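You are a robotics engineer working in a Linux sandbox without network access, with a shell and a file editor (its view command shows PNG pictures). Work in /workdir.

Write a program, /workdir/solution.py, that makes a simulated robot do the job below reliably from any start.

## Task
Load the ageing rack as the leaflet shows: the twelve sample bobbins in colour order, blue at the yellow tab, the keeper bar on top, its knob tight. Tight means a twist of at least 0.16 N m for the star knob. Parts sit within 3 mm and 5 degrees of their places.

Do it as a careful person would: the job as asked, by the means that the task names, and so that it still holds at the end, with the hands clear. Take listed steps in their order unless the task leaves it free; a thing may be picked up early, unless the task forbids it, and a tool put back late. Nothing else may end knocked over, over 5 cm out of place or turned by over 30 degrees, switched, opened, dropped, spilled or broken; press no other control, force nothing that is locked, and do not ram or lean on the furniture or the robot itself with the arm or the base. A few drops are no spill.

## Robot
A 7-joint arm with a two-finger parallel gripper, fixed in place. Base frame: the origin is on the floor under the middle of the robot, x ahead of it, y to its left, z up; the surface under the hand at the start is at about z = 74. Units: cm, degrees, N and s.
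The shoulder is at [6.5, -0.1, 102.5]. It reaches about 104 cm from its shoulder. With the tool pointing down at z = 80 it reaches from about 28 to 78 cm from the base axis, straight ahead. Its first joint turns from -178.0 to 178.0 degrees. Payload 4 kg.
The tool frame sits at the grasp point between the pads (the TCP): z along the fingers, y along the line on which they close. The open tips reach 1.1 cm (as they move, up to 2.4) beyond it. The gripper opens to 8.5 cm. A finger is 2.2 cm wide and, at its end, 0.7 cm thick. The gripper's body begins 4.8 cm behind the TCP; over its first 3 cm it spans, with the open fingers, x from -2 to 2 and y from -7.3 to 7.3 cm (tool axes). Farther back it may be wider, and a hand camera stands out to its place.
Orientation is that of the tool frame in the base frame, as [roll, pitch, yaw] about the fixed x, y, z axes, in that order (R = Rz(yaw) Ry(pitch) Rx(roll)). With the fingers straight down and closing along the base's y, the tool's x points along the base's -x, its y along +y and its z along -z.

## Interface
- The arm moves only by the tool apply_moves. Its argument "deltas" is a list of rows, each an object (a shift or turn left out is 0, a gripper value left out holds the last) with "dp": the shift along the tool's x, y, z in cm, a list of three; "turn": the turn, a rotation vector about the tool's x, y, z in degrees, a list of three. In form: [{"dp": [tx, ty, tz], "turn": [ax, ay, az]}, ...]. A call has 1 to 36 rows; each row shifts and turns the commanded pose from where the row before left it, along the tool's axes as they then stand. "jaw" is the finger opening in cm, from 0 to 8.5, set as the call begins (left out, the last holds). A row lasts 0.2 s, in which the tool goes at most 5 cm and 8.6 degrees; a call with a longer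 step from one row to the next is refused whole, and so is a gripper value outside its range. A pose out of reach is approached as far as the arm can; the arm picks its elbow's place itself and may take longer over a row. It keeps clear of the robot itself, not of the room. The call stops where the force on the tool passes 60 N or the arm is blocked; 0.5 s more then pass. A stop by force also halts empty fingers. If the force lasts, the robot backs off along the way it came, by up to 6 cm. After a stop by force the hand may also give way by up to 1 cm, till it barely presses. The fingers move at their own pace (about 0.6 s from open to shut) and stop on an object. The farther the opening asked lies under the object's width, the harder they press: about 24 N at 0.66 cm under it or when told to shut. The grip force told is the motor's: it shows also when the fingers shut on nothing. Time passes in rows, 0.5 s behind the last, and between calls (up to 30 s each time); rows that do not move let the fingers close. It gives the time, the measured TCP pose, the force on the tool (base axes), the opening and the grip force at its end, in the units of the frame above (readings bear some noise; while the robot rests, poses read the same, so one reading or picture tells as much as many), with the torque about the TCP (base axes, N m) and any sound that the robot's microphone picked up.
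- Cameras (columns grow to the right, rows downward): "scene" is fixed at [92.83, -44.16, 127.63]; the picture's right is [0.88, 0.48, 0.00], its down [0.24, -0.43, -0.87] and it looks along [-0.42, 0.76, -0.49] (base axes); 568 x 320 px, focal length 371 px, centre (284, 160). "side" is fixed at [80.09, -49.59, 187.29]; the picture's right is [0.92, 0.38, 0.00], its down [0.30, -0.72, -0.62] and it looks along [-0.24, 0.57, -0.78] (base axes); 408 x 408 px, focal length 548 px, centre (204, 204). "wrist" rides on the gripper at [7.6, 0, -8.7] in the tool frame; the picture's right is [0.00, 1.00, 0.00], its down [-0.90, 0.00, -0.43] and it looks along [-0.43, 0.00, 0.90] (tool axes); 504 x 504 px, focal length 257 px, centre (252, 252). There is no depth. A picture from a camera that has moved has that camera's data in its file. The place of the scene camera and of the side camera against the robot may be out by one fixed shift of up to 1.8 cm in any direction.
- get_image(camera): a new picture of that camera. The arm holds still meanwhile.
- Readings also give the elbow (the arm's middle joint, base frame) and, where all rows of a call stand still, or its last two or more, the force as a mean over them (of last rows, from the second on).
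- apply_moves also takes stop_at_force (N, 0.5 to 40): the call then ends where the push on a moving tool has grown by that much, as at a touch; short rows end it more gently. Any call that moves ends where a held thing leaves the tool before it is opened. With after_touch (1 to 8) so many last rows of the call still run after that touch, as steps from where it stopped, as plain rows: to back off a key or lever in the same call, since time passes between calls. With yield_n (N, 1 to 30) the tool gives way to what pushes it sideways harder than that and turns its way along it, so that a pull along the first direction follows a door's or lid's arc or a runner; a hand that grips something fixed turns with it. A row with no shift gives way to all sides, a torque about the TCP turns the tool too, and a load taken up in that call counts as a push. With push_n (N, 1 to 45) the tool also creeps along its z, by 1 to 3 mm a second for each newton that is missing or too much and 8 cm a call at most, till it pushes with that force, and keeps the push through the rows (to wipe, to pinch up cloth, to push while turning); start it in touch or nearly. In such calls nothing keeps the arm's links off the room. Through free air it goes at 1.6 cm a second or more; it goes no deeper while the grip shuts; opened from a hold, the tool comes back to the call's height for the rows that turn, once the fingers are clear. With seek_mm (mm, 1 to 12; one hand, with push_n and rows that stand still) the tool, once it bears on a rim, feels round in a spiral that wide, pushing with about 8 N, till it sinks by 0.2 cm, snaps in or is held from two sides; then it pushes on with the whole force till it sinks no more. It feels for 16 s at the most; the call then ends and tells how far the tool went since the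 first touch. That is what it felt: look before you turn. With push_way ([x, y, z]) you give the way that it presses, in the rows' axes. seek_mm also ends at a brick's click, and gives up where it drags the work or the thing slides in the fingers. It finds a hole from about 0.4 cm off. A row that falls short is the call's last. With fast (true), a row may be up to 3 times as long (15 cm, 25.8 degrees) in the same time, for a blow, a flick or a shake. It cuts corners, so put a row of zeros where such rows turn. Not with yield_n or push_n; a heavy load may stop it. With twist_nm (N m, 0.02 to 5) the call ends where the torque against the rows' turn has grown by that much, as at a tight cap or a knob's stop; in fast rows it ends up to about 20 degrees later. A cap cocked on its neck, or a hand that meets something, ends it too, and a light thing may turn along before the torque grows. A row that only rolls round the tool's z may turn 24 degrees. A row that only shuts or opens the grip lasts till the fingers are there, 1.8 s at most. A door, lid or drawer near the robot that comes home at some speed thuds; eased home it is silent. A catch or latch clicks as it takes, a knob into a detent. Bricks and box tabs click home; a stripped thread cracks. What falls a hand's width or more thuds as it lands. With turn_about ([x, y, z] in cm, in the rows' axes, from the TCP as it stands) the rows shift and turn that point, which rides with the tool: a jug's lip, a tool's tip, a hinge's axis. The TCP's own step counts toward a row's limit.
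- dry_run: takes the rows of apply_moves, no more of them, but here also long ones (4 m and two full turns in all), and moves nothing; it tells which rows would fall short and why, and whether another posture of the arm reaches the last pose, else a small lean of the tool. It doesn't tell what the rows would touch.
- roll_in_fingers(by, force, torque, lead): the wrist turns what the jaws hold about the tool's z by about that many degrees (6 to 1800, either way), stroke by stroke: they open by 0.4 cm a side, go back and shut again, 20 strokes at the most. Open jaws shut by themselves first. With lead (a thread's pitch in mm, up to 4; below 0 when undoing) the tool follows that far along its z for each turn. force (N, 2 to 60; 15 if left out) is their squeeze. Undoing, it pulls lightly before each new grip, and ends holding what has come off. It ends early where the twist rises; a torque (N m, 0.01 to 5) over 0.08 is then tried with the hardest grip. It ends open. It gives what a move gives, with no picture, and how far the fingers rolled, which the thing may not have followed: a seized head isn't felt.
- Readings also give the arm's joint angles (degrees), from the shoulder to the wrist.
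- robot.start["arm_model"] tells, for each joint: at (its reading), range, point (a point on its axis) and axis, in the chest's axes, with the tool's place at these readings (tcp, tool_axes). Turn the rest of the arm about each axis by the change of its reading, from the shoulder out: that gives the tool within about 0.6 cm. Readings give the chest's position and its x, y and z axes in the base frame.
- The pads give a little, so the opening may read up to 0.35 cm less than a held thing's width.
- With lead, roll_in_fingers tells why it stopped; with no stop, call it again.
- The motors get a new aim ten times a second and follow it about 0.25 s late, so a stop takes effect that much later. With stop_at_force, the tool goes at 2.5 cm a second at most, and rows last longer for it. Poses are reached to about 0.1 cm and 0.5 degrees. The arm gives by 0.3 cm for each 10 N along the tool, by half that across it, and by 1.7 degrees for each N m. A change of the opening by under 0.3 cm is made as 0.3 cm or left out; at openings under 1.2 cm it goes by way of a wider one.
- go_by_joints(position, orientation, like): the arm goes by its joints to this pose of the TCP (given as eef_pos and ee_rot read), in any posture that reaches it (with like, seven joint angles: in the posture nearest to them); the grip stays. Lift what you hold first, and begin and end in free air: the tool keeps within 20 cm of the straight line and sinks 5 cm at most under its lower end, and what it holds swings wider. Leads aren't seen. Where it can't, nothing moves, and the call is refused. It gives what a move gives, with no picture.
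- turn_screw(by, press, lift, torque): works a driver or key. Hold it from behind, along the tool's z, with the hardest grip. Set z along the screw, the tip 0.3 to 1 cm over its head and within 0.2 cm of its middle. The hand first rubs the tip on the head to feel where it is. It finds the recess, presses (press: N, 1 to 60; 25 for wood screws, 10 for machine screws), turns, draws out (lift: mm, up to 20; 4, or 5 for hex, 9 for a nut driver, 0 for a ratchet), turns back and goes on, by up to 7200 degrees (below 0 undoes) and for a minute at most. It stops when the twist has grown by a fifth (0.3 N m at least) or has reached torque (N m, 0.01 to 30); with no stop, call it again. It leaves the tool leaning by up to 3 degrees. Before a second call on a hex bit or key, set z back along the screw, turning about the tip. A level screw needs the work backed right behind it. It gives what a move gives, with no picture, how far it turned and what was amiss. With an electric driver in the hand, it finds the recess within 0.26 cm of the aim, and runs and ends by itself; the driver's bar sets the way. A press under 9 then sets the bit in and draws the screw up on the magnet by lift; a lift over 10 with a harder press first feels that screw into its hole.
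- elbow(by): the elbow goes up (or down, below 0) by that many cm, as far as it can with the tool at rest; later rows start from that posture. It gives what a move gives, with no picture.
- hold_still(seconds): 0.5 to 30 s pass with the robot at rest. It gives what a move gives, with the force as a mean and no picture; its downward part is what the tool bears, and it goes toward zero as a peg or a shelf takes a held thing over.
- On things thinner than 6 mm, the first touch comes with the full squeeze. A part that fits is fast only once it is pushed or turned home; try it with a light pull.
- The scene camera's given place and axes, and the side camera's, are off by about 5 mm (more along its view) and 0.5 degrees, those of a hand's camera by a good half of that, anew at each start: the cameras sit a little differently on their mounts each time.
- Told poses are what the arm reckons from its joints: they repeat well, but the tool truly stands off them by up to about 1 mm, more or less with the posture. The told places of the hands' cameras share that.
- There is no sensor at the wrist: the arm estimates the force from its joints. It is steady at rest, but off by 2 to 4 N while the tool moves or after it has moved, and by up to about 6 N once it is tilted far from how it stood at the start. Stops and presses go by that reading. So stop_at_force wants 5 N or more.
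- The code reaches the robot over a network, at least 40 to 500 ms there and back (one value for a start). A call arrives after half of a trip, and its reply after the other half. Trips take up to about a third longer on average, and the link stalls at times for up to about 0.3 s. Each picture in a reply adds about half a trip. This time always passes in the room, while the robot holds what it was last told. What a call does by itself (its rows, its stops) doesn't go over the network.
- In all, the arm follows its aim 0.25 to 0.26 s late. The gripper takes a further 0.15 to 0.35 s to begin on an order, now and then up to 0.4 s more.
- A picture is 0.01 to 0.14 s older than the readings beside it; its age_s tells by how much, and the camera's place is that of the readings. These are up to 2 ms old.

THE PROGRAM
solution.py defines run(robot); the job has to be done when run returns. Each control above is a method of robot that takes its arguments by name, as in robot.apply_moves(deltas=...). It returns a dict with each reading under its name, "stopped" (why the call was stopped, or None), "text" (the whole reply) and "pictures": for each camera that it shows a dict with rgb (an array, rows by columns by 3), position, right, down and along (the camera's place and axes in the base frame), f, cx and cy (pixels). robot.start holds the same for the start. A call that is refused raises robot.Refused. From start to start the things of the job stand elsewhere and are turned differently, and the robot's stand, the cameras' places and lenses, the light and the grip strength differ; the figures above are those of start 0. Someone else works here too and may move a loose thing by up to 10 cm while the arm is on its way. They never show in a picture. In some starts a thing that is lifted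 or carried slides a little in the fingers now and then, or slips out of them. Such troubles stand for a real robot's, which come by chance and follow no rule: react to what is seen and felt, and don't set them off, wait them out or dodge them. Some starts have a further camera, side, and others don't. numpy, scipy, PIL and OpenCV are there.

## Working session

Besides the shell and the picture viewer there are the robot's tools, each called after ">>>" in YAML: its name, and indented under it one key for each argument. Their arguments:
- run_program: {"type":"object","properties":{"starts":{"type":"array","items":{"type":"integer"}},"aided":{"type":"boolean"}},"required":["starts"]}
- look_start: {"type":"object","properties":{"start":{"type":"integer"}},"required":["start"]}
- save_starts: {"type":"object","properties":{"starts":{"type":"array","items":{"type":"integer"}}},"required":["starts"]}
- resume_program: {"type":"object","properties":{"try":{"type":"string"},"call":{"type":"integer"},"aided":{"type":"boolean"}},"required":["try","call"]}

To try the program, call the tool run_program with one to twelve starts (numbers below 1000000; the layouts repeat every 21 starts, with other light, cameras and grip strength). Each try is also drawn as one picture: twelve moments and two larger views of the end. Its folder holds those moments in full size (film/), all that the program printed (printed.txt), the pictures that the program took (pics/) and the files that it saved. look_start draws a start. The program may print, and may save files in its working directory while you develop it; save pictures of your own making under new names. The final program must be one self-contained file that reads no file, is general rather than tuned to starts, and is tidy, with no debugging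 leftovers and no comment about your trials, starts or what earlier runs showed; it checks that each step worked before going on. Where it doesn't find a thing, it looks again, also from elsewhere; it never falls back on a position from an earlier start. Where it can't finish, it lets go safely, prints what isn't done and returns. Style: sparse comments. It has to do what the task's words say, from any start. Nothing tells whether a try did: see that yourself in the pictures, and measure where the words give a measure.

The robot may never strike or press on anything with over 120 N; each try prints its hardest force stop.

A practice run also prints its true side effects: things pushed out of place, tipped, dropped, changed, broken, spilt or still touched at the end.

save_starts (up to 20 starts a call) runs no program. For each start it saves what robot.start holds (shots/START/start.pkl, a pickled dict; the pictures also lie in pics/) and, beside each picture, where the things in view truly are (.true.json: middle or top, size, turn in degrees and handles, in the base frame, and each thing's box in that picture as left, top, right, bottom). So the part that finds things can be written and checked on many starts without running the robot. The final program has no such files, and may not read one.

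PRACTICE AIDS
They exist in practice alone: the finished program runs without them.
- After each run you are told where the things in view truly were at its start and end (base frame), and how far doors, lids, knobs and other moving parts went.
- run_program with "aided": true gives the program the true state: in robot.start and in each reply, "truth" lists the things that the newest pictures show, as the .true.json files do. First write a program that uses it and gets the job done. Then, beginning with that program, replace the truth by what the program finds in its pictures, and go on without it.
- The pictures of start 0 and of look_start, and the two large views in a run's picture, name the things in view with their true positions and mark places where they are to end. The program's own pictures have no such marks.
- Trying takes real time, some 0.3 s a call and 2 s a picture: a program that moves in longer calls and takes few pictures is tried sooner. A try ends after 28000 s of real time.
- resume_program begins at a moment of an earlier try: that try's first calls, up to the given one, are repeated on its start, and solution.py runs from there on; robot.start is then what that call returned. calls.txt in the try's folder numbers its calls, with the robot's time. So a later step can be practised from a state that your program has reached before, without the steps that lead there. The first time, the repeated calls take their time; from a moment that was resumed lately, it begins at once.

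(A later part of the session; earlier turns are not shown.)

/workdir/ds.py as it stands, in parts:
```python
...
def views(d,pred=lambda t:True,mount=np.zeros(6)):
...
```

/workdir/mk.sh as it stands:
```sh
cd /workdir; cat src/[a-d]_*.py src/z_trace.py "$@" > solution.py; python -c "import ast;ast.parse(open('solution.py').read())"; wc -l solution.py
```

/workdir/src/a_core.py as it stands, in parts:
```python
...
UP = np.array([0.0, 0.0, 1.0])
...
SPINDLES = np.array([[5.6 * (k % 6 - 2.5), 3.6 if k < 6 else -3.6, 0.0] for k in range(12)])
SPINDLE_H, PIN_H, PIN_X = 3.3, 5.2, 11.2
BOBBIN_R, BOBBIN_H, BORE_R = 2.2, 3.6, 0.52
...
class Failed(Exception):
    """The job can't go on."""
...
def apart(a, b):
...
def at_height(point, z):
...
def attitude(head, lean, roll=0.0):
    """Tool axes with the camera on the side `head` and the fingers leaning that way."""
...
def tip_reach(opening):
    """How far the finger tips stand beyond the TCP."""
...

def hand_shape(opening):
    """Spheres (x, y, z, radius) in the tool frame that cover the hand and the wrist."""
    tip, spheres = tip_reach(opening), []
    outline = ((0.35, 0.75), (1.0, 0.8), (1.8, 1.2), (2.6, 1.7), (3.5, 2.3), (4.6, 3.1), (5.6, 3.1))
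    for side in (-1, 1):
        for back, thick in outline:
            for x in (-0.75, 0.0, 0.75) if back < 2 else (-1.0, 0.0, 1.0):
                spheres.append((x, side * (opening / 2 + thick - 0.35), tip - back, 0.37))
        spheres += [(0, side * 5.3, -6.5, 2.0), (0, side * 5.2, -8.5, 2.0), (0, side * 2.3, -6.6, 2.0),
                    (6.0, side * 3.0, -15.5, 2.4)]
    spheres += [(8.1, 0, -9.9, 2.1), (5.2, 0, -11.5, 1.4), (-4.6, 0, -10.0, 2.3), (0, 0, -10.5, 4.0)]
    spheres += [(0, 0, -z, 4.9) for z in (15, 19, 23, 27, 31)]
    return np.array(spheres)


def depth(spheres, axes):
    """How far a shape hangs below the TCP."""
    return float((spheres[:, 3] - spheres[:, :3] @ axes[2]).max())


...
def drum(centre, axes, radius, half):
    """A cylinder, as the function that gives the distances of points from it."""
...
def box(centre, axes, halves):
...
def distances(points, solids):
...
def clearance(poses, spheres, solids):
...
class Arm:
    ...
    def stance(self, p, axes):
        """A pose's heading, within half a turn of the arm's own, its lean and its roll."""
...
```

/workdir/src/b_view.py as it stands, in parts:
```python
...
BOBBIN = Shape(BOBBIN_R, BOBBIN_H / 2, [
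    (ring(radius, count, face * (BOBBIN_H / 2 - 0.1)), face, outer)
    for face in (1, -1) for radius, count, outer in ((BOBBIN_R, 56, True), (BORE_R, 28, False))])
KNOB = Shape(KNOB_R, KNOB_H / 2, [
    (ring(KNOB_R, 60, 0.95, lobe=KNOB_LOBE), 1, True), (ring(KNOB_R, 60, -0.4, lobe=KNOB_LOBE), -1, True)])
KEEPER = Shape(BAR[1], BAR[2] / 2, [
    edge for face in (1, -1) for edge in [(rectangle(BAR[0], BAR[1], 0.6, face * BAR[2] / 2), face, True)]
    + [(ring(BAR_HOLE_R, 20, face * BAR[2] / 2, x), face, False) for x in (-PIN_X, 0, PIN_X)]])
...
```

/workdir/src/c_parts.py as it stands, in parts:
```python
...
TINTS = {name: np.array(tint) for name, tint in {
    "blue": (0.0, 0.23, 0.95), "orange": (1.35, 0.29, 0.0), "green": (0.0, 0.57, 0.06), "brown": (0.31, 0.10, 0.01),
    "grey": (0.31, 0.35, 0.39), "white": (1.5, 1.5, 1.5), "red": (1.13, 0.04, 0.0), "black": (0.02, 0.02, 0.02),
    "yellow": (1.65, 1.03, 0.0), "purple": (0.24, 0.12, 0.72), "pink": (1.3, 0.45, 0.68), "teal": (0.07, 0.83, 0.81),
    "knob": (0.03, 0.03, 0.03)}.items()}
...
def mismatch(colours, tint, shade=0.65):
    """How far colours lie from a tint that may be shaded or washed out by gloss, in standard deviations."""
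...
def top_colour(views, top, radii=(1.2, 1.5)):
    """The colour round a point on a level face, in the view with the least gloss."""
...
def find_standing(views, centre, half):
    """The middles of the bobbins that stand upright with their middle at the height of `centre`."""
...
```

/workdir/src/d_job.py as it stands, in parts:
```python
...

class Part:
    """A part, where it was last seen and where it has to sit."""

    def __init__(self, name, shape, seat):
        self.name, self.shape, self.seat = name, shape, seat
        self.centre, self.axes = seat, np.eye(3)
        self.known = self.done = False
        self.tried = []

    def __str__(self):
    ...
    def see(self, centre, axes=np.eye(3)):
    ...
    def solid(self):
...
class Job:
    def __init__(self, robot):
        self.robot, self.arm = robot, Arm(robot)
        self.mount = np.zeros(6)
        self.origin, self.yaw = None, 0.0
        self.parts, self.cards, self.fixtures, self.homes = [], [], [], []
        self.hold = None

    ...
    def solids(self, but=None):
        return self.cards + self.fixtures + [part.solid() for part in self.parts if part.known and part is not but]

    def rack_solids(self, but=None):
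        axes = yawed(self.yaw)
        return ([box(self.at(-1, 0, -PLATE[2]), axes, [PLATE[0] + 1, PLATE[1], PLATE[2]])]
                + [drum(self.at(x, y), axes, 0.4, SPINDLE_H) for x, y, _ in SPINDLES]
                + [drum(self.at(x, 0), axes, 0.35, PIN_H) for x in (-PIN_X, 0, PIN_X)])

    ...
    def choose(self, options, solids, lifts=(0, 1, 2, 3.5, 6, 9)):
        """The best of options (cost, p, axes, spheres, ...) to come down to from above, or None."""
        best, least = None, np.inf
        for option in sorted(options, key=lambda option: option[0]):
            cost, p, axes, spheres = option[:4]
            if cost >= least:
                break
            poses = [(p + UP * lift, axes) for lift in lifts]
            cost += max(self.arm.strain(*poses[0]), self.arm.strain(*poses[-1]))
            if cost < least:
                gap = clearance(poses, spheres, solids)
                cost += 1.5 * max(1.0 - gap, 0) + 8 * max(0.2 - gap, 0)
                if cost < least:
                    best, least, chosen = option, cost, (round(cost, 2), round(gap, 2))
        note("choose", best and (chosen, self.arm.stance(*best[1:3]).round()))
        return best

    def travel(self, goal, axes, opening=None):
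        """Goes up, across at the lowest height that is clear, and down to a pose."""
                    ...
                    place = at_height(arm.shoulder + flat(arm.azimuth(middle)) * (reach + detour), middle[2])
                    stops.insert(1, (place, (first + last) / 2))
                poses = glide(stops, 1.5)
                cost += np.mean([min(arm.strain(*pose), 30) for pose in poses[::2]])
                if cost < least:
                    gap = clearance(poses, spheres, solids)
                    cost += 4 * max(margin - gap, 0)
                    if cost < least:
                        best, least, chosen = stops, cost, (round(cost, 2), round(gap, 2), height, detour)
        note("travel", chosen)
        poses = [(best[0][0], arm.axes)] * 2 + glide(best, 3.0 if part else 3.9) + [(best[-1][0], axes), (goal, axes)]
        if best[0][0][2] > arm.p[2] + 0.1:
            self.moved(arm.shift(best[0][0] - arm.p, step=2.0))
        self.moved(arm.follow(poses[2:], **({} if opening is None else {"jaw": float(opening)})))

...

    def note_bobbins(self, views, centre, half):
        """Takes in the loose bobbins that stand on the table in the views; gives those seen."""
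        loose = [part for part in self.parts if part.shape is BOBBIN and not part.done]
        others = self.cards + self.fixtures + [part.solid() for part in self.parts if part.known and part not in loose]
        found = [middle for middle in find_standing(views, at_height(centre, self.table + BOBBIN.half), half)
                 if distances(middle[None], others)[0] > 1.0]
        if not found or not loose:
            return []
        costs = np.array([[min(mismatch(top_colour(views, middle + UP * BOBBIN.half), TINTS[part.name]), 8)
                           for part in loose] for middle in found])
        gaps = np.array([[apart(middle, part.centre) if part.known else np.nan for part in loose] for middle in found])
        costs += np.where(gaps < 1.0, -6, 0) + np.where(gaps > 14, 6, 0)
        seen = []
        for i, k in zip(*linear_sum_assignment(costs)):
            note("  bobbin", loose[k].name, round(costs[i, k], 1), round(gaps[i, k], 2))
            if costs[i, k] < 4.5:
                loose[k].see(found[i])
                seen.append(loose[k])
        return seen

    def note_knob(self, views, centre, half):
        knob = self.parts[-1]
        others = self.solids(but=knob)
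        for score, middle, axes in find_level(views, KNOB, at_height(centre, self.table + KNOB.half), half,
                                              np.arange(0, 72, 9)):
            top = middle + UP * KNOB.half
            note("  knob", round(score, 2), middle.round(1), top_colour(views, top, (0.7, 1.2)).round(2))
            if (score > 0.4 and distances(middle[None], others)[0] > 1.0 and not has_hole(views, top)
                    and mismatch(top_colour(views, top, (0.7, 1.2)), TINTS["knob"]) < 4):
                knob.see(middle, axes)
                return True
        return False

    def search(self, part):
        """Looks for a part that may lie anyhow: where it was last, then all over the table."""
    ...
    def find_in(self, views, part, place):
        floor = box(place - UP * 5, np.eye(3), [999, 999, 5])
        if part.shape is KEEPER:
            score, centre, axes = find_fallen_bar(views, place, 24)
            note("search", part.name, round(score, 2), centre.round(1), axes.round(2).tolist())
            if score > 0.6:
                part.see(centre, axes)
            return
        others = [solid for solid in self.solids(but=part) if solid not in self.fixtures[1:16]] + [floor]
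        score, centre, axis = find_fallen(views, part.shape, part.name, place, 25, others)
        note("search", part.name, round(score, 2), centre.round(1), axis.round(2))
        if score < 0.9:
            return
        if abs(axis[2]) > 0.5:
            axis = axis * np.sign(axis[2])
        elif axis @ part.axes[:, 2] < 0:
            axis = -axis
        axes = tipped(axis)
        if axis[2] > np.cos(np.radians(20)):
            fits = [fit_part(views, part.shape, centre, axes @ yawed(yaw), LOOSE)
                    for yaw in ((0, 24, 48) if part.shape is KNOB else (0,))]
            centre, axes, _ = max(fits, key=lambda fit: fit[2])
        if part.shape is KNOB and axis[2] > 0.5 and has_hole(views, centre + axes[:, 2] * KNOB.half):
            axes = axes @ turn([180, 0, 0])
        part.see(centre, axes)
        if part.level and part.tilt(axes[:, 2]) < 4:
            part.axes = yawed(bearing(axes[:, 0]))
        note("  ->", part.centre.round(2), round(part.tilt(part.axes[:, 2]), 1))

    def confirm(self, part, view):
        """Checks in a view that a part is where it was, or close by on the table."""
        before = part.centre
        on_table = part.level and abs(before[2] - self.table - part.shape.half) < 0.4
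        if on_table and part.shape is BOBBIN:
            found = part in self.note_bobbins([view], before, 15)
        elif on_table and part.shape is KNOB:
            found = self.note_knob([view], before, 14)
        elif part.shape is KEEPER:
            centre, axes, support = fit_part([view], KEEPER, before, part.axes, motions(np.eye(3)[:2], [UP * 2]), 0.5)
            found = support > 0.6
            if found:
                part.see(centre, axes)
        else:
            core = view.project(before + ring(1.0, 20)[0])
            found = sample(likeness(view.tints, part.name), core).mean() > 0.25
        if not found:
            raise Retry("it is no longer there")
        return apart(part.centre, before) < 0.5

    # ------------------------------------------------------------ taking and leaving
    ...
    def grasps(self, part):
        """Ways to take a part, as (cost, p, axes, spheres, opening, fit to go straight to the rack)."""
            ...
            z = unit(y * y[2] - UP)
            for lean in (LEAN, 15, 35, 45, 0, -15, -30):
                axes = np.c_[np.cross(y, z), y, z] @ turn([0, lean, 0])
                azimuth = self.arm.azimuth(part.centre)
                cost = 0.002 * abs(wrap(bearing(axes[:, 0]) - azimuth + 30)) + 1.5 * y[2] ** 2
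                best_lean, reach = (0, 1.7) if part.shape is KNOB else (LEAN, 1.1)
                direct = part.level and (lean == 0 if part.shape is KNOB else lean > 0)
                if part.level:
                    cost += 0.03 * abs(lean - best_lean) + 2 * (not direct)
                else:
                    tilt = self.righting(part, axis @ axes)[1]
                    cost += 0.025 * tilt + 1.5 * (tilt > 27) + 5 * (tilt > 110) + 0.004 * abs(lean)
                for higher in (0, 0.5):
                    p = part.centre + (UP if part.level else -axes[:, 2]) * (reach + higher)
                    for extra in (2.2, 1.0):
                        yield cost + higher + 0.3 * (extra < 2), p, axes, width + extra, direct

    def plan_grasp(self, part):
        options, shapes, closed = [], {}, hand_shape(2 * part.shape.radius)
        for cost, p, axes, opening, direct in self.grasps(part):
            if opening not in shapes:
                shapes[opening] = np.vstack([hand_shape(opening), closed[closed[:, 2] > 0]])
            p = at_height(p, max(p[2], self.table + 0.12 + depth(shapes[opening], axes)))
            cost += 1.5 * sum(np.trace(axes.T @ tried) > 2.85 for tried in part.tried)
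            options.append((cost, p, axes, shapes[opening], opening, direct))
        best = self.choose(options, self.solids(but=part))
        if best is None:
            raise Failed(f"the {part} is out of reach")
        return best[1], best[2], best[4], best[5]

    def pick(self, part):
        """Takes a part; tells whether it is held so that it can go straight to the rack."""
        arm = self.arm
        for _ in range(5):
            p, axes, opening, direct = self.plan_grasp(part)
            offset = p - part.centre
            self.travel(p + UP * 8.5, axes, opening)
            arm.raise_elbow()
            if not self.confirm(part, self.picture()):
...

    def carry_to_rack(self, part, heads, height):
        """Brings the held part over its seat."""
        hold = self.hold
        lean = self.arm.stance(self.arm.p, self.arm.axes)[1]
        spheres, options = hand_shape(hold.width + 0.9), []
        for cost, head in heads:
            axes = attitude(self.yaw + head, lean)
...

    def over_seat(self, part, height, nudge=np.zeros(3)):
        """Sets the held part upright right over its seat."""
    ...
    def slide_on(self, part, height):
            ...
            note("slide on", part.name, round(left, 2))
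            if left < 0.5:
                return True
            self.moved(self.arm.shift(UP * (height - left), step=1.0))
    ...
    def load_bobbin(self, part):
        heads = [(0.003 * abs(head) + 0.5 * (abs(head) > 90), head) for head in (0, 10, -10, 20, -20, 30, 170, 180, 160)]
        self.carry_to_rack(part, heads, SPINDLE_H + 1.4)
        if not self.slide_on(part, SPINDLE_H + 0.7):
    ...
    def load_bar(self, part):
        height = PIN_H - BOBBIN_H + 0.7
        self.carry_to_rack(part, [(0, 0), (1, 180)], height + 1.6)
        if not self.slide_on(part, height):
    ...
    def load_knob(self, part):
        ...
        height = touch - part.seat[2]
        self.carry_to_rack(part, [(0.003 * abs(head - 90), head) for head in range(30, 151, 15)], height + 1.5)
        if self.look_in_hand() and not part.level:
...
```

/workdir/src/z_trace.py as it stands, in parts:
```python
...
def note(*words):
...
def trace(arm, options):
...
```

```bash
cd /workdir && cp -r src src_v1 && python - <<'EOF'
import re
s=open('src/a_core.py').read()
old=s[s.index('def hand_shape(opening):'):s.index('def depth(spheres, axes):')]
new='''def hand_shape(opening):
    """Spheres (x, y, z, radius) in the tool frame that cover the hand and the wrist."""
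    tip, half = tip_reach(opening), opening / 2
    outline = ((0.35, 0.75), (1.0, 0.8), (1.8, 1.2), (2.6, 1.7), (3.5, 2.3), (4.3, 2.9), (5.0, 3.1), (5.6, 3.1))
    finger = [(x * (0.75 if back < 2 else 1.0), half + y, tip - back, 0.37)
              for back, thick in outline for y in np.arange(thick - 0.35, 0.3, -0.8) for x in (-1, 0, 1)]
    finger += [(x, half + 0.75 + t * (0.55 - half), tip - 4.45 - t * (3.3 + tip), 0.6)
               for t in (0, 0.15, 0.3, 0.5) for x in (-1.35, 0, 1.35)]
    finger += [(0, 5.3, -6.5, 2.0), (0, 5.2, -8.5, 2.0), (0, 2.3, -6.6, 2.0), (6.0, 3.0, -15.5, 2.4)]
    body = [(8.1, 0, -9.9, 2.1), (5.2, 0, -11.5, 1.4), (-4.6, 0, -10.0, 2.3), (0, 0, -10.5, 4.0)]
    return np.vstack([finger, np.multiply(finger, [1, -1, 1, 1]), body, [(0, 0, -z, 4.9) for z in range(15, 32, 4)]])


'''
s=s.replace(old,new)
open('src/a_core.py','w').write(s)
EOF
cat > t_seat.py <<'EOF'
import numpy as np
src=''.join(open('src/'+f).read() for f in ('a_core.py',))
exec(src)
print(len(hand_shape(5)))
fix=[box(np.array([-1,0,-1.2]),np.eye(3),[18.5,7.8,1.2])]+[drum(s,np.eye(3),0.4,SPINDLE_H) for s in SPINDLES]+[drum(np.array([x,0,0.]),np.eye(3),0.35,PIN_H) for x in (-PIN_X,0,PIN_X)]
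for k in (0,1,2,6,7,8,9):
    sol=fix+[drum(SPINDLES[j]+UP*1.8,np.eye(3),2.2,1.8) for j in range(k)]
    for reach in (1.1,1.6):
      for lean in (0,15,20,25,35,45):
        r=[]
        for head in (-30,-20,-10,0,10,20,30,160,170,180,190,200):
            ax=attitude(head,lean); p=SPINDLES[k]+UP*(1.8+reach)
            r.append(min(clearance([(p+UP*l,ax) for l in (0,0.7,1.5,3,5)],hand_shape(w),sol) for w in (4.3,5.2)))
        print(k,reach,lean,' '.join('%5.2f'%v for v in r))
EOF
python t_seat.py
```

```text
155
0 1.1 0  0.66  0.66  0.66  0.52  0.09 -0.32 -0.34  0.66  0.66  0.52  0.09 -0.32
0 1.1 15  0.53  0.53  0.53  0.53  0.53 -0.03 -0.68  0.53  0.40 -0.03 -0.24 -0.58
0 1.1 20  0.51  0.51  0.51  0.51  0.51  0.03 -0.54  0.51  0.11 -0.19 -0.40 -0.51
0 1.1 25  0.52  0.52  0.52  0.52  0.52  0.10 -0.40  0.32 -0.14 -0.35 -0.58 -0.48
0 1.1 35  0.57  0.57  0.57  0.57  0.44  0.25 -0.14 -0.39 -0.50 -0.54 -0.54 -0.60
0 1.1 45  0.68  0.68  0.68  0.49  0.38  0.40 -0.08 -0.79 -0.77 -0.65 -0.58 -0.54
0 1.6 0  1.16  1.16  1.14  0.66  0.30 -0.27 -0.34  1.16  1.14  0.66  0.30 -0.27
0 1.6 15  1.03  1.03  1.03  1.02  0.59 -0.03 -0.53  1.03  0.55 -0.02 -0.21 -0.50
0 1.6 20  1.01  1.01  1.01  0.90  0.61  0.03 -0.49  0.76  0.38 -0.19 -0.27 -0.51
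0 1.6 25  1.02  1.02  1.02  0.80  0.54  0.10 -0.40  0.49  0.09 -0.33 -0.35 -0.48
0 1.6 35  1.07  1.07  1.05  0.62  0.44  0.25 -0.14  0.03 -0.49 -0.54 -0.54 -0.44
0 1.6 45  1.18  1.18  0.89  0.49  0.38  0.40 -0.08 -0.61 -0.77 -0.65 -0.58 -0.54
1 1.1 0 -0.34 -0.32  0.09  0.52  0.66  0.66  0.66 -0.32  0.09  0.52  0.66  0.66
1 1.1 15 -0.52 -0.58 -0.24 -0.03  0.40  0.53  0.53 -0.03  0.53  0.53  0.53  0.53
1 1.1 20 -0.58 -0.51 -0.40 -0.19  0.11  0.51  0.51  0.03  0.51  0.51  0.51  0.51
1 1.1 25 -0.68 -0.48 -0.58 -0.35 -0.14  0.32  0.29  0.10  0.52  0.52  0.52  0.52
1 1.1 35 -0.52 -0.60 -0.54 -0.54 -0.50 -0.39 -0.16  0.25  0.44  0.57  0.57  0.57
1 1.1 45 -0.51 -0.54 -0.58 -0.65 -0.77 -0.79 -0.51 -0.51  0.35  0.49  0.68  0.68
1 1.6 0 -0.34 -0.27  0.30  0.66  1.14  1.16  1.16 -0.27  0.30  0.66  1.14  1.16
1 1.6 15 -0.46 -0.50 -0.21 -0.02  0.55  1.03  1.03 -0.03  0.59  1.02  1.03  1.03
1 1.6 20 -0.58 -0.51 -0.27 -0.19  0.38  0.76  0.96  0.03  0.61  0.90  1.01  1.01
1 1.6 25 -0.68 -0.48 -0.35 -0.33  0.09  0.49  0.74  0.10  0.54  0.80  1.02  1.02
1 1.6 35 -0.52 -0.44 -0.54 -0.54 -0.49  0.03  0.29  0.25  0.44  0.62  1.05  1.06
1 1.6 45 -0.40 -0.54 -0.58 -0.65 -0.77 -0.61 -0.16 -0.07  0.38  0.49  0.89  0.90
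2 1.1 0  0.66  0.66  0.66  0.52  0.09 -0.32 -0.34  0.66  0.66  0.52  0.09 -0.32
2 1.1 15  0.53  0.53  0.53  0.53  0.53 -0.03 -0.68  0.53  0.40 -0.03 -0.24 -0.58
2 1.1 20  0.51  0.51  0.51  0.51  0.51  0.03 -0.54  0.51  0.11 -0.19 -0.40 -0.51
2 1.1 25  0.29  0.52  0.52  0.52  0.52  0.10 -0.40  0.32 -0.14 -0.35 -0.58 -0.48
2 1.1 35 -0.16  0.31  0.57  0.57  0.44  0.25 -0.16 -0.39 -0.50 -0.54 -0.54 -0.60
2 1.1 45 -0.51 -0.09  0.29  0.49  0.29 -0.51 -0.51 -0.79 -0.77 -0.65 -0.58 -0.54
2 1.6 0  1.16  1.16  1.14  0.66  0.30 -0.27 -0.34  1.16  1.14  0.66  0.30 -0.27
2 1.6 15  1.03  1.03  1.03  1.02  0.59 -0.03 -0.53  1.03  0.55 -0.02 -0.21 -0.50
2 1.6 20  0.96  1.01  1.01  0.90  0.61  0.03 -0.49  0.76  0.38 -0.19 -0.27 -0.51
2 1.6 25  0.74  1.02  1.02  0.80  0.54  0.10 -0.40  0.49  0.09 -0.33 -0.35 -0.48
2 1.6 35  0.29  0.60  1.05  0.62  0.44  0.25 -0.14  0.03 -0.49 -0.54 -0.54 -0.44
2 1.6 45 -0.16  0.22  0.65  0.49  0.38 -0.07 -0.16 -0.61 -0.77 -0.65 -0.58 -0.54
6 1.1 0 -0.34 -0.32  0.09  0.49  0.44  0.49  0.66 -0.32  0.09  0.49  0.44  0.49
6 1.1 15 -0.68 -0.03  0.17  0.46  0.53  0.53  0.53 -0.58 -0.24 -0.03  0.17  0.14
6 1.1 20 -0.54  0.02  0.09  0.44  0.51  0.51  0.51 -0.51 -0.40 -0.19  0.09  0.02
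6 1.1 25 -0.40 -0.10  0.02  0.42  0.52  0.52  0.52 -0.48 -0.58 -0.35 -0.14 -0.10
6 1.1 35 -0.14 -0.21  0.00  0.37  0.57  0.57  0.57 -0.60 -0.54 -0.54 -0.50 -0.39
6 1.1 45 -0.31 -0.31 -0.20  0.34  0.68  0.68  0.68 -0.54 -0.58 -0.65 -0.77 -0.79
6 1.6 0 -0.34 -0.27  0.30  0.66  0.64  0.66  0.93 -0.27  0.30  0.66  0.64  0.66
6 1.6 15 -0.53 -0.03  0.58  0.73  0.75  0.83  1.03 -0.50 -0.21 -0.02  0.55  0.56
6 1.6 20 -0.49  0.03  0.50  0.73  0.80  0.89  1.01 -0.51 -0.27 -0.19  0.38  0.47
6 1.6 25 -0.40  0.10  0.39  0.71  0.84  0.96  1.02 -0.48 -0.35 -0.33  0.09  0.33
6 1.6 35 -0.14  0.06  0.17  0.62  0.93  1.07  1.07 -0.44 -0.54 -0.54 -0.49  0.03
6 1.6 45 -0.08 -0.20  0.03  0.49  0.89  1.18  1.16 -0.54 -0.58 -0.65 -0.77 -0.61
7 1.1 0  0.66  0.49  0.44  0.49  0.09 -0.32 -0.34  0.49  0.44  0.49  0.09 -0.32
7 1.1 15  0.38  0.14  0.17 -0.03 -0.24 -0.58 -0.52  0.53  0.53  0.46  0.17 -0.03
7 1.1 20  0.26  0.02  0.09 -0.19 -0.40 -0.51 -0.58  0.51  0.51  0.44  0.09  0.02
7 1.1 25  0.14 -0.10 -0.14 -0.35 -0.58 -0.48 -0.68  0.52  0.52  0.42  0.02 -0.10
7 1.1 35 -0.16 -0.39 -0.50 -0.54 -0.54 -0.60 -0.52  0.57  0.57  0.37  0.00 -0.21
7 1.1 45 -0.51 -0.79 -0.77 -0.65 -0.58 -0.54 -0.51  0.68  0.68  0.34 -0.20 -0.51
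7 1.6 0  0.93  0.66  0.64  0.66  0.30 -0.27 -0.34  0.66  0.64  0.66  0.30 -0.27
7 1.6 15  0.74  0.56  0.55 -0.02 -0.21 -0.50 -0.46  0.83  0.75  0.73  0.58 -0.03
7 1.6 20  0.60  0.47  0.38 -0.19 -0.27 -0.51 -0.58  0.89  0.80  0.73  0.50  0.03
7 1.6 25  0.46  0.33  0.09 -0.33 -0.35 -0.48 -0.68  0.96  0.84  0.71  0.39  0.10
7 1.6 35  0.18  0.03 -0.49 -0.54 -0.54 -0.44 -0.52  1.06  0.93  0.62  0.17  0.06
7 1.6 45 -0.16 -0.61 -0.77 -0.65 -0.58 -0.54 -0.40  0.90  0.89  0.49  0.03 -0.20
8 1.1 0 -0.34 -0.32  0.09  0.49  0.44  0.49  0.66 -0.32  0.09  0.49  0.44  0.49
8 1.1 15 -0.68 -0.03  0.17  0.46  0.53  0.53  0.53 -0.58 -0.24 -0.03  0.17  0.14
8 1.1 20 -0.54  0.02  0.09  0.44  0.51  0.51  0.51 -0.51 -0.40 -0.19  0.09  0.02
8 1.1 25 -0.40 -0.10  0.02  0.42  0.52  0.52  0.29 -0.48 -0.58 -0.35 -0.14 -0.10
8 1.1 35 -0.16 -0.21  0.00  0.37  0.57  0.31 -0.16 -0.60 -0.54 -0.54 -0.50 -0.39
8 1.1 45 -0.51 -0.51 -0.20  0.34  0.29 -0.09 -0.51 -0.54 -0.58 -0.65 -0.77 -0.79
8 1.6 0 -0.34 -0.27  0.30  0.66  0.64  0.66  0.93 -0.27  0.30  0.66  0.64  0.66
8 1.6 15 -0.53 -0.03  0.58  0.73  0.75  0.83  1.03 -0.50 -0.21 -0.02  0.55  0.56
8 1.6 20 -0.49  0.03  0.50  0.73  0.80  0.89  0.96 -0.51 -0.27 -0.19  0.38  0.47
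8 1.6 25 -0.40  0.10  0.39  0.71  0.84  0.96  0.74 -0.48 -0.35 -0.33  0.09  0.33
8 1.6 35 -0.14  0.06  0.17  0.62  0.93  0.60  0.29 -0.44 -0.54 -0.54 -0.49  0.03
8 1.6 45 -0.16 -0.20  0.03  0.49  0.65  0.22 -0.16 -0.54 -0.58 -0.65 -0.77 -0.61
9 1.1 0  0.66  0.49  0.44  0.49  0.09 -0.32 -0.34  0.49  0.44  0.49  0.09 -0.32
9 1.1 15  0.38  0.14  0.17 -0.03 -0.24 -0.58 -0.52  0.53  0.53  0.46  0.17 -0.03
9 1.1 20  0.26  0.02  0.09 -0.19 -0.40 -0.51 -0.58  0.51  0.51  0.44  0.09  0.02
9 1.1 25  0.14 -0.10 -0.14 -0.35 -0.58 -0.48 -0.68  0.52  0.52  0.42  0.02 -0.10
9 1.1 35 -0.16 -0.39 -0.50 -0.54 -0.54 -0.60 -0.52  0.57  0.57  0.37  0.00 -0.21
9 1.1 45 -0.51 -0.79 -0.77 -0.65 -0.58 -0.54 -0.51  0.68  0.68  0.34 -0.20 -0.51
9 1.6 0  0.93  0.66  0.64  0.66  0.30 -0.27 -0.34  0.66  0.64  0.66  0.30 -0.27
9 1.6 15  0.74  0.56  0.55 -0.02 -0.21 -0.50 -0.46  0.83  0.75  0.73  0.58 -0.03
9 1.6 20  0.60  0.47  0.38 -0.19 -0.27 -0.51 -0.58  0.89  0.80  0.73  0.50  0.03
9 1.6 25  0.46  0.33  0.09 -0.33 -0.35 -0.48 -0.68  0.96  0.84  0.71  0.39  0.10
9 1.6 35  0.18  0.03 -0.49 -0.54 -0.54 -0.44 -0.52  1.06  0.93  0.62  0.17  0.06
9 1.6 45 -0.16 -0.61 -0.77 -0.65 -0.58 -0.54 -0.40  0.90  0.89  0.49  0.03 -0.20
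```

```bash
cd /workdir && python - <<'EOF'
s=open('src/d_job.py').read()
def rep(a,b,cnt=1):
    global s
    assert s.count(a)>=1, a
    s=s.replace(a,b)
rep('''        self.parts, self.cards, self.fixtures, self.homes = [], [], [], []
''','''        self.parts, self.cards, self.fixtures, self.strays, self.homes = [], [], [], [], []
''')
rep('''        return self.cards + self.fixtures + [part.solid() for part in self.parts if part.known and part is not but]
''','''        return (self.cards + self.fixtures + [drum(middle, np.eye(3), BOBBIN_R, BOBBIN.half) for middle in self.strays]
                + [part.solid() for part in self.parts if part.known and part is not but])
''')
rep('def rack_solids(self, but=None):','def rack_solids(self):')
rep('''        """The best of options (cost, p, axes, spheres, ...) to come down to from above, or None."""''',
'''        """The best of options (cost, p, axes, spheres, ...) to come down to, with its whole cost, or None."""''')
rep('''best, least, chosen = option, cost, (round(cost, 2), round(gap, 2))''','''best, least, chosen = (cost, *option[1:]), cost, (round(float(cost), 2), round(gap, 2))''')
rep('''        note("choose", best and (chosen, self.arm.stance(*best[1:3]).round()))
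''','''        self.chosen = best and (chosen, self.arm.stance(*best[1:3]).round())
''')
rep('''chosen = stops, cost, (round(cost, 2),''','''chosen = stops, cost, (round(float(cost), 2),''')
old=s[s.index('    def note_bobbins('):s.index('    def note_knob(')]
rep(old,'''    def note_bobbins(self, views, centre, half):
        """Takes in the loose bobbins that stand on the table in the views; gives those seen. A bobbin on a new
        place is told by its colour, for which one view isn't enough."""
        loose = [part for part in self.parts if part.shape is BOBBIN and not part.done]
        others = self.cards + self.fixtures + [part.solid() for part in self.parts if part.known and part not in loose]
        found = [middle for middle in find_standing(views, at_height(centre, self.table + BOBBIN.half), half)
                 if distances(middle[None], others)[0] > 1.0]
        costs = np.zeros((len(found), len(loose)))
        for i, middle in enumerate(found):
            colour = top_colour(views, middle + UP * BOBBIN.half)
            for k, part in enumerate(loose):
                gap = apart(middle, part.centre) if part.known else 5.0
                costs[i, k] = -9 if gap < 1.2 else min(mismatch(colour, TINTS[part.name]), 8) + 6 * (gap > 14)
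        seen = {i: loose[k] for i, k in zip(*linear_sum_assignment(costs)) if costs[i, k] < (4.5 if views[1:] else 0)}
        for i, part in seen.items():
            note("  bobbin", part.name, costs[i].min().round(1), np.sort(costs[i])[1:2].round(1), round(apart(found[i], part.centre), 2))
            part.see(found[i])
        self.strays = [middle for i, middle in enumerate(found) if i not in seen]
        if self.strays: note("STRAYS", np.round(self.strays, 1).tolist())
        return list(seen.values())

''')
rep('''        others = [solid for solid in self.solids(but=part) if solid not in self.fixtures[1:16]] + [floor]
''','''        self.strays = []
        others = [solid for solid in self.solids(but=part) if solid not in self.fixtures[1:16]] + [floor]
''')
rep('''        before = part.centre
        on_table =''','''        before, strays = part.centre, len(self.strays)
        on_table =''')
rep('''        return apart(part.centre, before) < 0.5
''','''        return apart(part.centre, before) < 0.5 and len(self.strays) <= strays
''')
old=s[s.index('    def plan_grasp('):s.index('    def pick(')]
rep(old,'''    def plan_seat(self, part, centre, lean):
        """The best pose for seating a part that is held at a lean with its middle at `centre`, or None."""
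        width = 2 * part.shape.radius
        spheres, options = np.vstack([hand_shape(width), hand_shape(width + 0.9)]), []
        for cost, head in SEAT_HEADS[part.shape]:
            axes = attitude(self.yaw + head, lean)
            options.append((cost, part.seat - axes @ centre, axes, spheres))
        return self.choose(options, self.solids(but=part), (0, 0.8, 1.6, 3, 5))

    def plan_grasp(self, part):
        options, shapes, onward, closed = [], {}, {}, hand_shape(2 * part.shape.radius)
        for cost, p, axes, opening, direct in self.grasps(part):
            if opening not in shapes:
                shapes[opening] = np.vstack([hand_shape(opening), closed[closed[:, 2] > 0]])
            p = at_height(p, max(p[2], self.table + 0.12 + depth(shapes[opening], axes)))
            cost += 1.5 * sum(np.trace(axes.T @ tried) > 2.85 for tried in part.tried)
            if direct and part.shape is BOBBIN:
                key = round(self.arm.stance(p, axes)[1]), round(p[2] - part.centre[2], 1)
                if key not in onward:
                    onward[key] = (self.plan_seat(part, (part.centre - p) @ axes, key[0]) or [np.inf])[0]
                direct = onward[key] < 3.2
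                cost += 0.6 * min(onward[key], 4.0)
            elif part.shape is BOBBIN:
                cost += 2.4
            options.append((cost, p, axes, shapes[opening], opening, direct))
        best = self.choose(options, self.solids(but=part))
        note("grasp", part.name, self.chosen, best and (round(best[1][2] - part.centre[2], 2), best[4:]), {k: round(float(v), 1) for k, v in onward.items()})
        if best is None:
            raise Failed(f"the {part} is out of reach")
        return best[1], best[2], best[4], best[5]

''')
rep("cost += 0.03 * abs(lean - best_lean) + 2 * (not direct)","cost += 0.03 * abs(lean - best_lean) + 2 * (not direct and part.shape is KNOB)")
old=s[s.index('    def carry_to_rack('):s.index('    def over_seat(')]
rep(old,'''    def carry_to_rack(self, part, height):
        """Brings the held part over its seat."""
        best = self.plan_seat(part, self.hold.centre, self.arm.stance(self.arm.p, self.arm.axes)[1])
        note("seat", self.chosen)
        if best is None:
            raise Failed(f"the place of the {part} is out of reach")
        self.travel(best[1] + UP * height, best[2])

''')
rep('''        heads = [(0.003 * abs(head) + 0.5 * (abs(head) > 90), head) for head in (0, 10, -10, 20, -20, 30, 170, 180, 160)]
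        self.carry_to_rack(part, heads, SPINDLE_H + 1.4)''','''        self.carry_to_rack(part, SPINDLE_H + 1.4)''')
rep("self.carry_to_rack(part, [(0, 0), (1, 180)], height + 1.6)","self.carry_to_rack(part, height + 1.6)")
rep("self.carry_to_rack(part, [(0.003 * abs(head - 90), head) for head in range(30, 151, 15)], height + 1.5)","self.carry_to_rack(part, height + 1.5)")
rep('''            if left < 0.5:
                return True''','''            if left < 0.3 * height:
                return True''')
rep('''class Part:
''','''# The headings against the rack in which a part may be seated, as (cost, heading).
SEAT_HEADS = {BOBBIN: [(0.003 * abs(head) + 0.5 * (abs(head) > 90), head)
                       for head in (0, 10, -10, 20, -20, 30, -30, -40, 160, 170, 180, -170)],
              KEEPER: [(0, 0), (1, 180)],
              KNOB: [(0.003 * abs(head - 90), head) for head in range(30, 151, 15)]}


class Part:
''')
open('src/d_job.py','w').write(s)
EOF
sh mk.sh
cat > chk.py <<'EOF'
"""Brief of a run's notes."""
import sys,re,glob
for d in sys.argv[1:]:
    L=[l.rstrip() for l in open(d+'/trace.txt')]
    print('==',d)
    for i,l in enumerate(L):
        show=False
        if l.startswith(('RETRY','STRAYS','search','  ->','knob','SET','DROP')): show=True
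        if l.startswith('rack') and not any(x.startswith('rack') for x in L[i+1:]): show=True
        if l.startswith(('grasp','seat ')):
            m=re.search(r'\(\((\S+), (\S+)\)',l)
            if not m or float(m[2])<0.1 or 'False' in l: show=True; l=l.split('{')[0]
        if l.startswith('travel'):
            m=re.search(r'\((\S+), (\S+),',l)
            if float(m[2])<1.0 or float(m[1])>2.5: show=True
        if l.startswith('slide on') and float(l.split()[-1])>0.3: show=True
        if l.startswith('in hand'):
            m=re.search(r'\[(.*?)\] (\S+) free \[(.*?)\] (\S+) (\S+)',l)
            if max(abs(float(x)) for x in m[1].split())>0.22 or float(m[2])<0.6 or float(m[4])>5: show=True
        if l.startswith('seated?'):
            m=re.search(r'\[(.*?)\] (\S+)',l)
            if max(abs(float(x)) for x in m[1].split())>0.27 or float(m[2])<0.6: show=True
        if l.startswith('  bobbin'):
            w=l.split()
            if float(w[2])>3: show=True
        if l.startswith('  .') and ('out of reach' in l and 'elbow' not in l or 'blocked' in l or 'thud' in l or 'sound' in l or 'left the tool' in l): show=True; l=l[:50]+' ... '+l[l.rindex('}'):]
        if show: print(i+1,l[:190].replace('np.float64','').replace('array',''))
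EOF
```

```text
1426 solution.py
```

>>> run_program:
  starts: [21,23,24,25,26,28]

```text
start 21: the program ran to its end; ended at 644 s after 277 calls; force stops 0; side effects: none; picture: runs/012_start21/film.png
truly, at the start (base frame, cm): blue sample bobbin middle [63.1, 13.4, 75.8], turned -117.0 degrees; orange sample bobbin middle [35.8, 54.4, 75.8], turned -37.0 degrees; green sample bobbin middle [90.7, 16.5, 75.8], turned 71.0 degrees; brown sample bobbin middle [19.8, 50.4, 75.8], turned -78.0 degrees; grey sample bobbin middle [74.1, -0.7, 75.8], turned 88.0 degrees; white sample bobbin middle [21.6, 42.0, 75.8], turned -149.0 degrees; red sample bobbin middle [25.8, 57.9, 75.8], turned 151.0 degrees; black sample bobbin middle [65.4, -2.0, 75.8], turned -136.0 degrees; yellow sample bobbin middle [63.4, 28.7, 75.8], turned -42.0 degrees; purple sample bobbin middle [28.2, 46.7, 75.8], turned -111.0 degrees; pink sample bobbin middle [58.7, 4.3, 75.8], turned -51.0 degrees; teal sample bobbin middle [11.3, 40.7, 75.8], turned 153.0 degrees; keeper bar middle [31.7, 20.6, 75.6], turned -42.0 degrees; star knob middle [50.8, 2.2, 75.0], turned -50.0 degrees; ageing rack middle [44.5, 30.4, 77.2], turned -45.0 degrees
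truly, at the end (base frame, cm): blue sample bobbin middle [37.9, 42.2, 77.0], turned 63.0 degrees; orange sample bobbin middle [41.9, 38.2, 77.0], turned -66.0 degrees; green sample bobbin middle [45.8, 34.3, 77.0], turned -29.0 degrees; brown sample bobbin middle [49.8, 30.3, 77.0], turned -108.0 degrees; grey sample bobbin middle [53.8, 26.4, 77.0], turned 78.0 degrees; white sample bobbin middle [57.7, 22.4, 77.0], turned -179.0 degrees; red sample bobbin middle [32.8, 37.1, 77.0], turned 78.0 degrees; black sample bobbin middle [36.8, 33.2, 77.0], turned -177.0 degrees; yellow sample bobbin middle [40.8, 29.2, 77.0], turned -152.0 degrees; purple sample bobbin middle [44.7, 25.2, 77.0], turned 168.0 degrees; pink sample bobbin middle [48.7, 21.3, 77.0], turned -41.0 degrees; teal sample bobbin middle [52.6, 17.3, 77.0], turned 63.0 degrees; keeper bar middle [45.3, 29.7, 79.2], turned -45.0 degrees; star knob middle [45.3, 29.7, 80.6], turned 56.0 degrees; ageing rack middle [44.6, 30.4, 77.2], turned -45.0 degrees; leaflet middle [58.5, 58.1, 87.3], turned -39.0 degrees
blue bobbin: it slipped out of the fingers; trying again
red bobbin: it is no longer there; trying again
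The rack is loaded and its knob is tight.

start 23: the program ran to its end; ended at 606 s after 251 calls; force stops 0; side effects: none; picture: runs/012_start23/film.png
truly, at the start (base frame, cm): blue sample bobbin middle [69.5, 17.3, 75.8], turned -117.0 degrees; orange sample bobbin middle [35.5, 66.1, 75.8], turned -57.0 degrees; green sample bobbin middle [78.7, 21.5, 75.8], turned -52.0 degrees; brown sample bobbin middle [17.9, 67.4, 75.8], turned -160.0 degrees; grey sample bobbin middle [65.9, 2.5, 75.8], turned 129.0 degrees; white sample bobbin middle [19.1, 53.0, 75.8], turned 3.0 degrees; red sample bobbin middle [25.9, 69.1, 75.8], turned 46.0 degrees; black sample bobbin middle [75.9, 11.9, 75.8], turned -173.0 degrees; yellow sample bobbin middle [73.0, 26.6, 75.8], turned 105.0 degrees; purple sample bobbin middle [29.2, 59.8, 75.8], turned -62.0 degrees; pink sample bobbin middle [59.0, 14.7, 75.8], turned -22.0 degrees; teal sample bobbin middle [11.6, 58.0, 75.8], turned 63.0 degrees; keeper bar middle [35.9, 30.8, 75.6], turned -44.0 degrees; star knob middle [54.6, 7.1, 75.0], turned 19.0 degrees; ageing rack middle [48.1, 41.0, 77.2], turned -45.0 degrees
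truly, at the end (base frame, cm): blue sample bobbin middle [41.4, 52.8, 77.0], turned -147.0 degrees; orange sample bobbin middle [45.4, 48.8, 77.0], turned -107.0 degrees; green sample bobbin middle [49.4, 44.9, 77.0], turned -82.0 degrees; brown sample bobbin middle [53.3, 40.9, 77.0], turned 140.0 degrees; grey sample bobbin middle [57.3, 37.0, 77.0], turned 129.0 degrees; white sample bobbin middle [61.2, 33.0, 77.0], turned -37.0 degrees; red sample bobbin middle [36.4, 47.7, 77.0], turned -34.0 degrees; black sample bobbin middle [40.3, 43.7, 77.0], turned 137.0 degrees; yellow sample bobbin middle [44.3, 39.8, 77.0], turned 74.0 degrees; purple sample bobbin middle [48.2, 35.9, 77.0], turned 178.0 degrees; pink sample bobbin middle [52.2, 31.8, 77.0], turned -22.0 degrees; teal sample bobbin middle [56.2, 27.9, 77.0], turned -76.0 degrees; keeper bar middle [48.8, 40.3, 79.2], turned -45.0 degrees; star knob middle [48.8, 40.3, 80.6], turned 118.0 degrees; ageing rack middle [48.1, 41.0, 77.2], turned -45.0 degrees; leaflet middle [57.4, 70.9, 87.3], turned -45.0 degrees
blue bobbin: it is no longer there; trying again
The rack is loaded and its knob is tight.

start 24: the program ran to its end; ended at 559 s after 241 calls; force stops 0; side effects: none; picture: runs/012_start24/film.png
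truly, at the start (base frame, cm): blue sample bobbin middle [72.6, 7.2, 75.8], turned -127.0 degrees; orange sample bobbin middle [39.0, 51.6, 75.8], turned -113.0 degrees; green sample bobbin middle [83.2, 12.1, 75.8], turned -147.0 degrees; brown sample bobbin middle [27.3, 54.6, 75.8], turned -146.0 degrees; grey sample bobbin middle [68.9, 14.9, 75.8], turned -123.0 degrees; white sample bobbin middle [21.8, 35.7, 75.8], turned 100.0 degrees; red sample bobbin middle [26.3, 64.4, 75.8], turned 163.0 degrees; black sample bobbin middle [76.5, -4.2, 75.8], turned -114.0 degrees; yellow sample bobbin middle [76.1, 19.5, 75.8], turned -55.0 degrees; purple sample bobbin middle [28.5, 43.5, 75.8], turned -8.0 degrees; pink sample bobbin middle [62.2, 7.5, 75.8], turned -107.0 degrees; teal sample bobbin middle [19.4, 48.2, 75.8], turned -48.0 degrees; keeper bar middle [39.1, 21.5, 75.6], turned -49.0 degrees; star knob middle [53.9, 1.7, 75.0], turned -113.0 degrees
truly, at the end (base frame, cm): blue sample bobbin middle [45.0, 42.2, 77.0], turned -148.0 degrees; orange sample bobbin middle [48.9, 38.2, 77.0], turned -143.0 degrees; green sample bobbin middle [52.9, 34.3, 77.0], turned -168.0 degrees; brown sample bobbin middle [56.9, 30.3, 77.0], turned 174.0 degrees; grey sample bobbin middle [60.8, 26.4, 77.0], turned -144.0 degrees; white sample bobbin middle [64.8, 22.4, 77.0], turned 90.0 degrees; red sample bobbin middle [39.9, 37.1, 77.0], turned 94.0 degrees; black sample bobbin middle [43.9, 33.1, 77.0], turned -154.0 degrees; yellow sample bobbin middle [47.8, 29.2, 77.0], turned -85.0 degrees; purple sample bobbin middle [51.7, 25.2, 77.0], turned -98.0 degrees; pink sample bobbin middle [55.8, 21.2, 77.0], turned -98.0 degrees; teal sample bobbin middle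 [59.7, 17.3, 77.0], turned -148.0 degrees; keeper bar middle [52.4, 29.7, 79.2], turned -45.0 degrees; star knob middle [52.3, 29.7, 80.6], turned -13.0 degrees; ageing rack middle [51.6, 30.4, 77.2], turned -45.0 degrees; leaflet middle [66.3, 59.4, 87.3], turned -48.0 degrees
The rack is loaded and its knob is tight.

start 25: the program ran to its end; ended at 635 s after 280 calls; force stops 0; side effects: none; picture: runs/012_start25/film.png
truly, at the start (base frame, cm): blue sample bobbin middle [65.5, 8.2, 75.8], turned -61.0 degrees; orange sample bobbin middle [35.0, 57.3, 75.8], turned -69.0 degrees; green sample bobbin middle [85.3, 7.9, 75.8], turned -141.0 degrees; brown sample bobbin middle [21.9, 57.6, 75.8], turned -13.0 degrees; grey sample bobbin middle [67.9, -9.8, 75.8], turned 49.0 degrees; white sample bobbin middle [25.1, 36.9, 75.8], turned -152.0 degrees; red sample bobbin middle [24.3, 69.2, 75.8], turned 79.0 degrees; black sample bobbin middle [75.8, 3.4, 75.8], turned -70.0 degrees; yellow sample bobbin middle [75.7, 21.6, 75.8], turned -3.0 degrees; purple sample bobbin middle [30.6, 42.6, 75.8], turned -139.0 degrees; pink sample bobbin middle [58.2, -3.2, 75.8], turned -137.0 degrees; teal sample bobbin middle [16.1, 45.7, 75.8], turned 154.0 degrees; keeper bar middle [39.6, 20.3, 75.6], turned -42.0 degrees; star knob middle [53.6, 4.0, 75.0], turned -96.0 degrees; ageing rack middle [51.6, 30.4, 77.2], turned -45.0 degrees
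truly, at the end (base frame, cm): blue sample bobbin middle [45.0, 42.2, 77.0], turned -71.0 degrees; orange sample bobbin middle [48.9, 38.2, 77.0], turned -113.0 degrees; green sample bobbin middle [52.9, 34.3, 77.0], turned -139.0 degrees; brown sample bobbin middle [56.9, 30.3, 77.0], turned -53.0 degrees; grey sample bobbin middle [60.8, 26.3, 77.0], turned 60.0 degrees; white sample bobbin middle [64.8, 22.3, 77.0], turned -161.0 degrees; red sample bobbin middle [39.9, 37.1, 77.0], turned 0.0 degrees; black sample bobbin middle [43.8, 33.1, 77.0], turned -120.0 degrees; yellow sample bobbin middle [47.8, 29.2, 77.0], turned -22.0 degrees; purple sample bobbin middle [51.8, 25.2, 77.0], turned 132.0 degrees; pink sample bobbin middle [55.8, 21.2, 77.0], turned -116.0 degrees; teal sample bobbin middle [59.7, 17.3, 77.0], turned 54.0 degrees; keeper bar middle [52.3, 29.7, 79.2], turned -45.0 degrees; star knob middle [52.3, 29.7, 80.6], turned 2.0 degrees; ageing rack middle [51.6, 30.4, 77.2], turned -45.0 degrees; leaflet middle [66.2, 57.6, 87.3], turned -35.0 degrees
green bobbin: it slipped out of the fingers; trying again
green bobbin: it slipped out of the fingers; trying again
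The rack is loaded and its knob is tight.

start 26: the program ran to its end; ended at 644 s after 255 calls; force stops 0; side effects: none; picture: runs/012_start26/film.png
truly, at the start (base frame, cm): blue sample bobbin middle [57.2, 8.3, 75.8], turned -136.0 degrees; orange sample bobbin middle [38.4, 56.4, 75.8], turned -178.0 degrees; green sample bobbin middle [82.4, 11.4, 75.8], turned 137.0 degrees; brown sample bobbin middle [20.3, 54.7, 75.8], turned 124.0 degrees; grey sample bobbin middle [54.2, -0.1, 75.8], turned 98.0 degrees; white sample bobbin middle [29.5, 41.5, 75.8], turned -152.0 degrees; red sample bobbin middle [32.2, 64.1, 75.8], turned 7.0 degrees; black sample bobbin middle [66.7, -2.2, 75.8], turned -118.0 degrees; yellow sample bobbin middle [75.6, 21.2, 75.8], turned 128.0 degrees; purple sample bobbin middle [28.1, 51.9, 75.8], turned 24.0 degrees; pink sample bobbin middle [67.8, 8.2, 75.8], turned -135.0 degrees; teal sample bobbin middle [13.0, 50.7, 75.8], turned -20.0 degrees; keeper bar middle [39.2, 20.9, 75.6], turned -45.0 degrees; star knob middle [46.4, 3.7, 75.0], turned -43.0 degrees; ageing rack middle [51.6, 30.4, 77.2], turned -45.0 degrees
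truly, at the end (base frame, cm): blue sample bobbin middle [45.0, 42.2, 77.0], turned -120.0 degrees; orange sample bobbin middle [49.0, 38.2, 77.0], turned 144.0 degrees; green sample bobbin middle [53.0, 34.3, 77.0], turned 117.0 degrees; brown sample bobbin middle [56.9, 30.3, 77.0], turned 84.0 degrees; grey sample bobbin middle [60.9, 26.4, 77.0], turned 109.0 degrees; white sample bobbin middle [64.8, 22.4, 77.0], turned -172.0 degrees; red sample bobbin middle [39.9, 37.1, 77.0], turned -63.0 degrees; black sample bobbin middle [43.9, 33.1, 77.0], turned -158.0 degrees; yellow sample bobbin middle [47.8, 29.2, 77.0], turned 105.0 degrees; purple sample bobbin middle [51.8, 25.2, 77.0], turned -86.0 degrees; pink sample bobbin middle [55.8, 21.3, 77.0], turned -136.0 degrees; teal sample bobbin middle [59.7, 17.3, 77.0], turned -130.0 degrees; keeper bar middle [52.3, 29.8, 79.2], turned -45.0 degrees; star knob middle [52.4, 29.7, 80.6], turned 31.0 degrees; ageing rack middle [51.7, 30.4, 77.2], turned -45.0 degrees; leaflet middle [60.5, 60.2, 87.3], turned -44.0 degrees
blue bobbin: it slipped out of the fingers; trying again
The rack is loaded and its knob is tight.

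start 28: the program ran to its end; ended at 894 s after 675 calls; force stops 0; side effects: none; picture: runs/012_start28/film.png
truly, at the start (base frame, cm): blue sample bobbin middle [66.2, 14.5, 75.8], turned 168.0 degrees; orange sample bobbin middle [39.2, 62.4, 75.8], turned -152.0 degrees; green sample bobbin middle [79.1, 8.5, 75.8], turned 118.0 degrees; brown sample bobbin middle [25.7, 61.6, 75.8], turned 113.0 degrees; grey sample bobbin middle [65.0, -2.6, 75.8], turned 165.0 degrees; white sample bobbin middle [26.3, 46.7, 75.8], turned -39.0 degrees; red sample bobbin middle [32.5, 67.0, 75.8], turned 175.0 degrees; black sample bobbin middle [69.8, 6.5, 75.8], turned 149.0 degrees; yellow sample bobbin middle [77.0, 17.6, 75.8], turned -86.0 degrees; purple sample bobbin middle [35.6, 54.0, 75.8], turned 36.0 degrees; pink sample bobbin middle [59.5, 9.7, 75.8], turned -16.0 degrees; teal sample bobbin middle [9.5, 50.1, 75.8], turned 159.0 degrees; keeper bar middle [36.2, 24.7, 75.6], turned -46.0 degrees; star knob middle [55.8, 2.0, 75.0], turned -167.0 degrees; ageing rack middle [48.1, 33.9, 77.2], turned -45.0 degrees
truly, at the end (base frame, cm): blue sample bobbin middle [40.5, 43.9, 77.0], turned -170.0 degrees; orange sample bobbin middle [44.7, 40.2, 77.0], turned -178.0 degrees; green sample bobbin middle [48.9, 36.5, 77.0], turned 102.0 degrees; brown sample bobbin middle [53.1, 32.8, 77.0], turned 67.0 degrees; grey sample bobbin middle [57.3, 29.1, 77.0], turned 169.0 degrees; white sample bobbin middle [61.5, 25.4, 77.0], turned -75.0 degrees; red sample bobbin middle [36.6, 41.2, 77.0], turned 105.0 degrees; black sample bobbin middle [19.2, 46.0, 75.8], turned 180.0 degrees; yellow sample bobbin middle [77.0, 17.6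, 75.8], turned -86.0 degrees; purple sample bobbin middle [35.8, 52.9, 75.8], turned 42.0 degrees; pink sample bobbin middle [59.5, 9.7, 75.8], turned -16.0 degrees; teal sample bobbin middle [9.5, 50.1, 75.8], turned 159.0 degrees; keeper bar middle [36.2, 24.7, 75.6], turned -46.0 degrees; star knob middle [55.8, 2.0, 75.0], turned -167.0 degrees; ageing rack middle [47.9, 32.6, 77.2], turned -41.0 degrees
black bobbin: it would not go on its spindle; trying again
black bobbin: it would not go on its spindle; trying again
black bobbin: it would not go on its spindle; trying again
black bobbin: it would not go on its spindle; trying again
black bobbin: it would not go on its spindle; trying again
black bobbin: it would not go on its spindle; trying again
black bobbin: it would not go on its spindle; trying again
black bobbin: it would not go on its spindle; trying again
black bobbin: it would not go on its spindle; trying again
black bobbin: it would not go on its spindle; trying again
black bobbin: it would not go on its spindle; trying again
black bobbin: it would not go on its spindle; trying again
Stopped: the black bobbin could not be fitted. Not fitted: black bobbin, yellow bobbin, purple bobbin, pink bobbin, teal bobbin, keeper bar, knob.
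```

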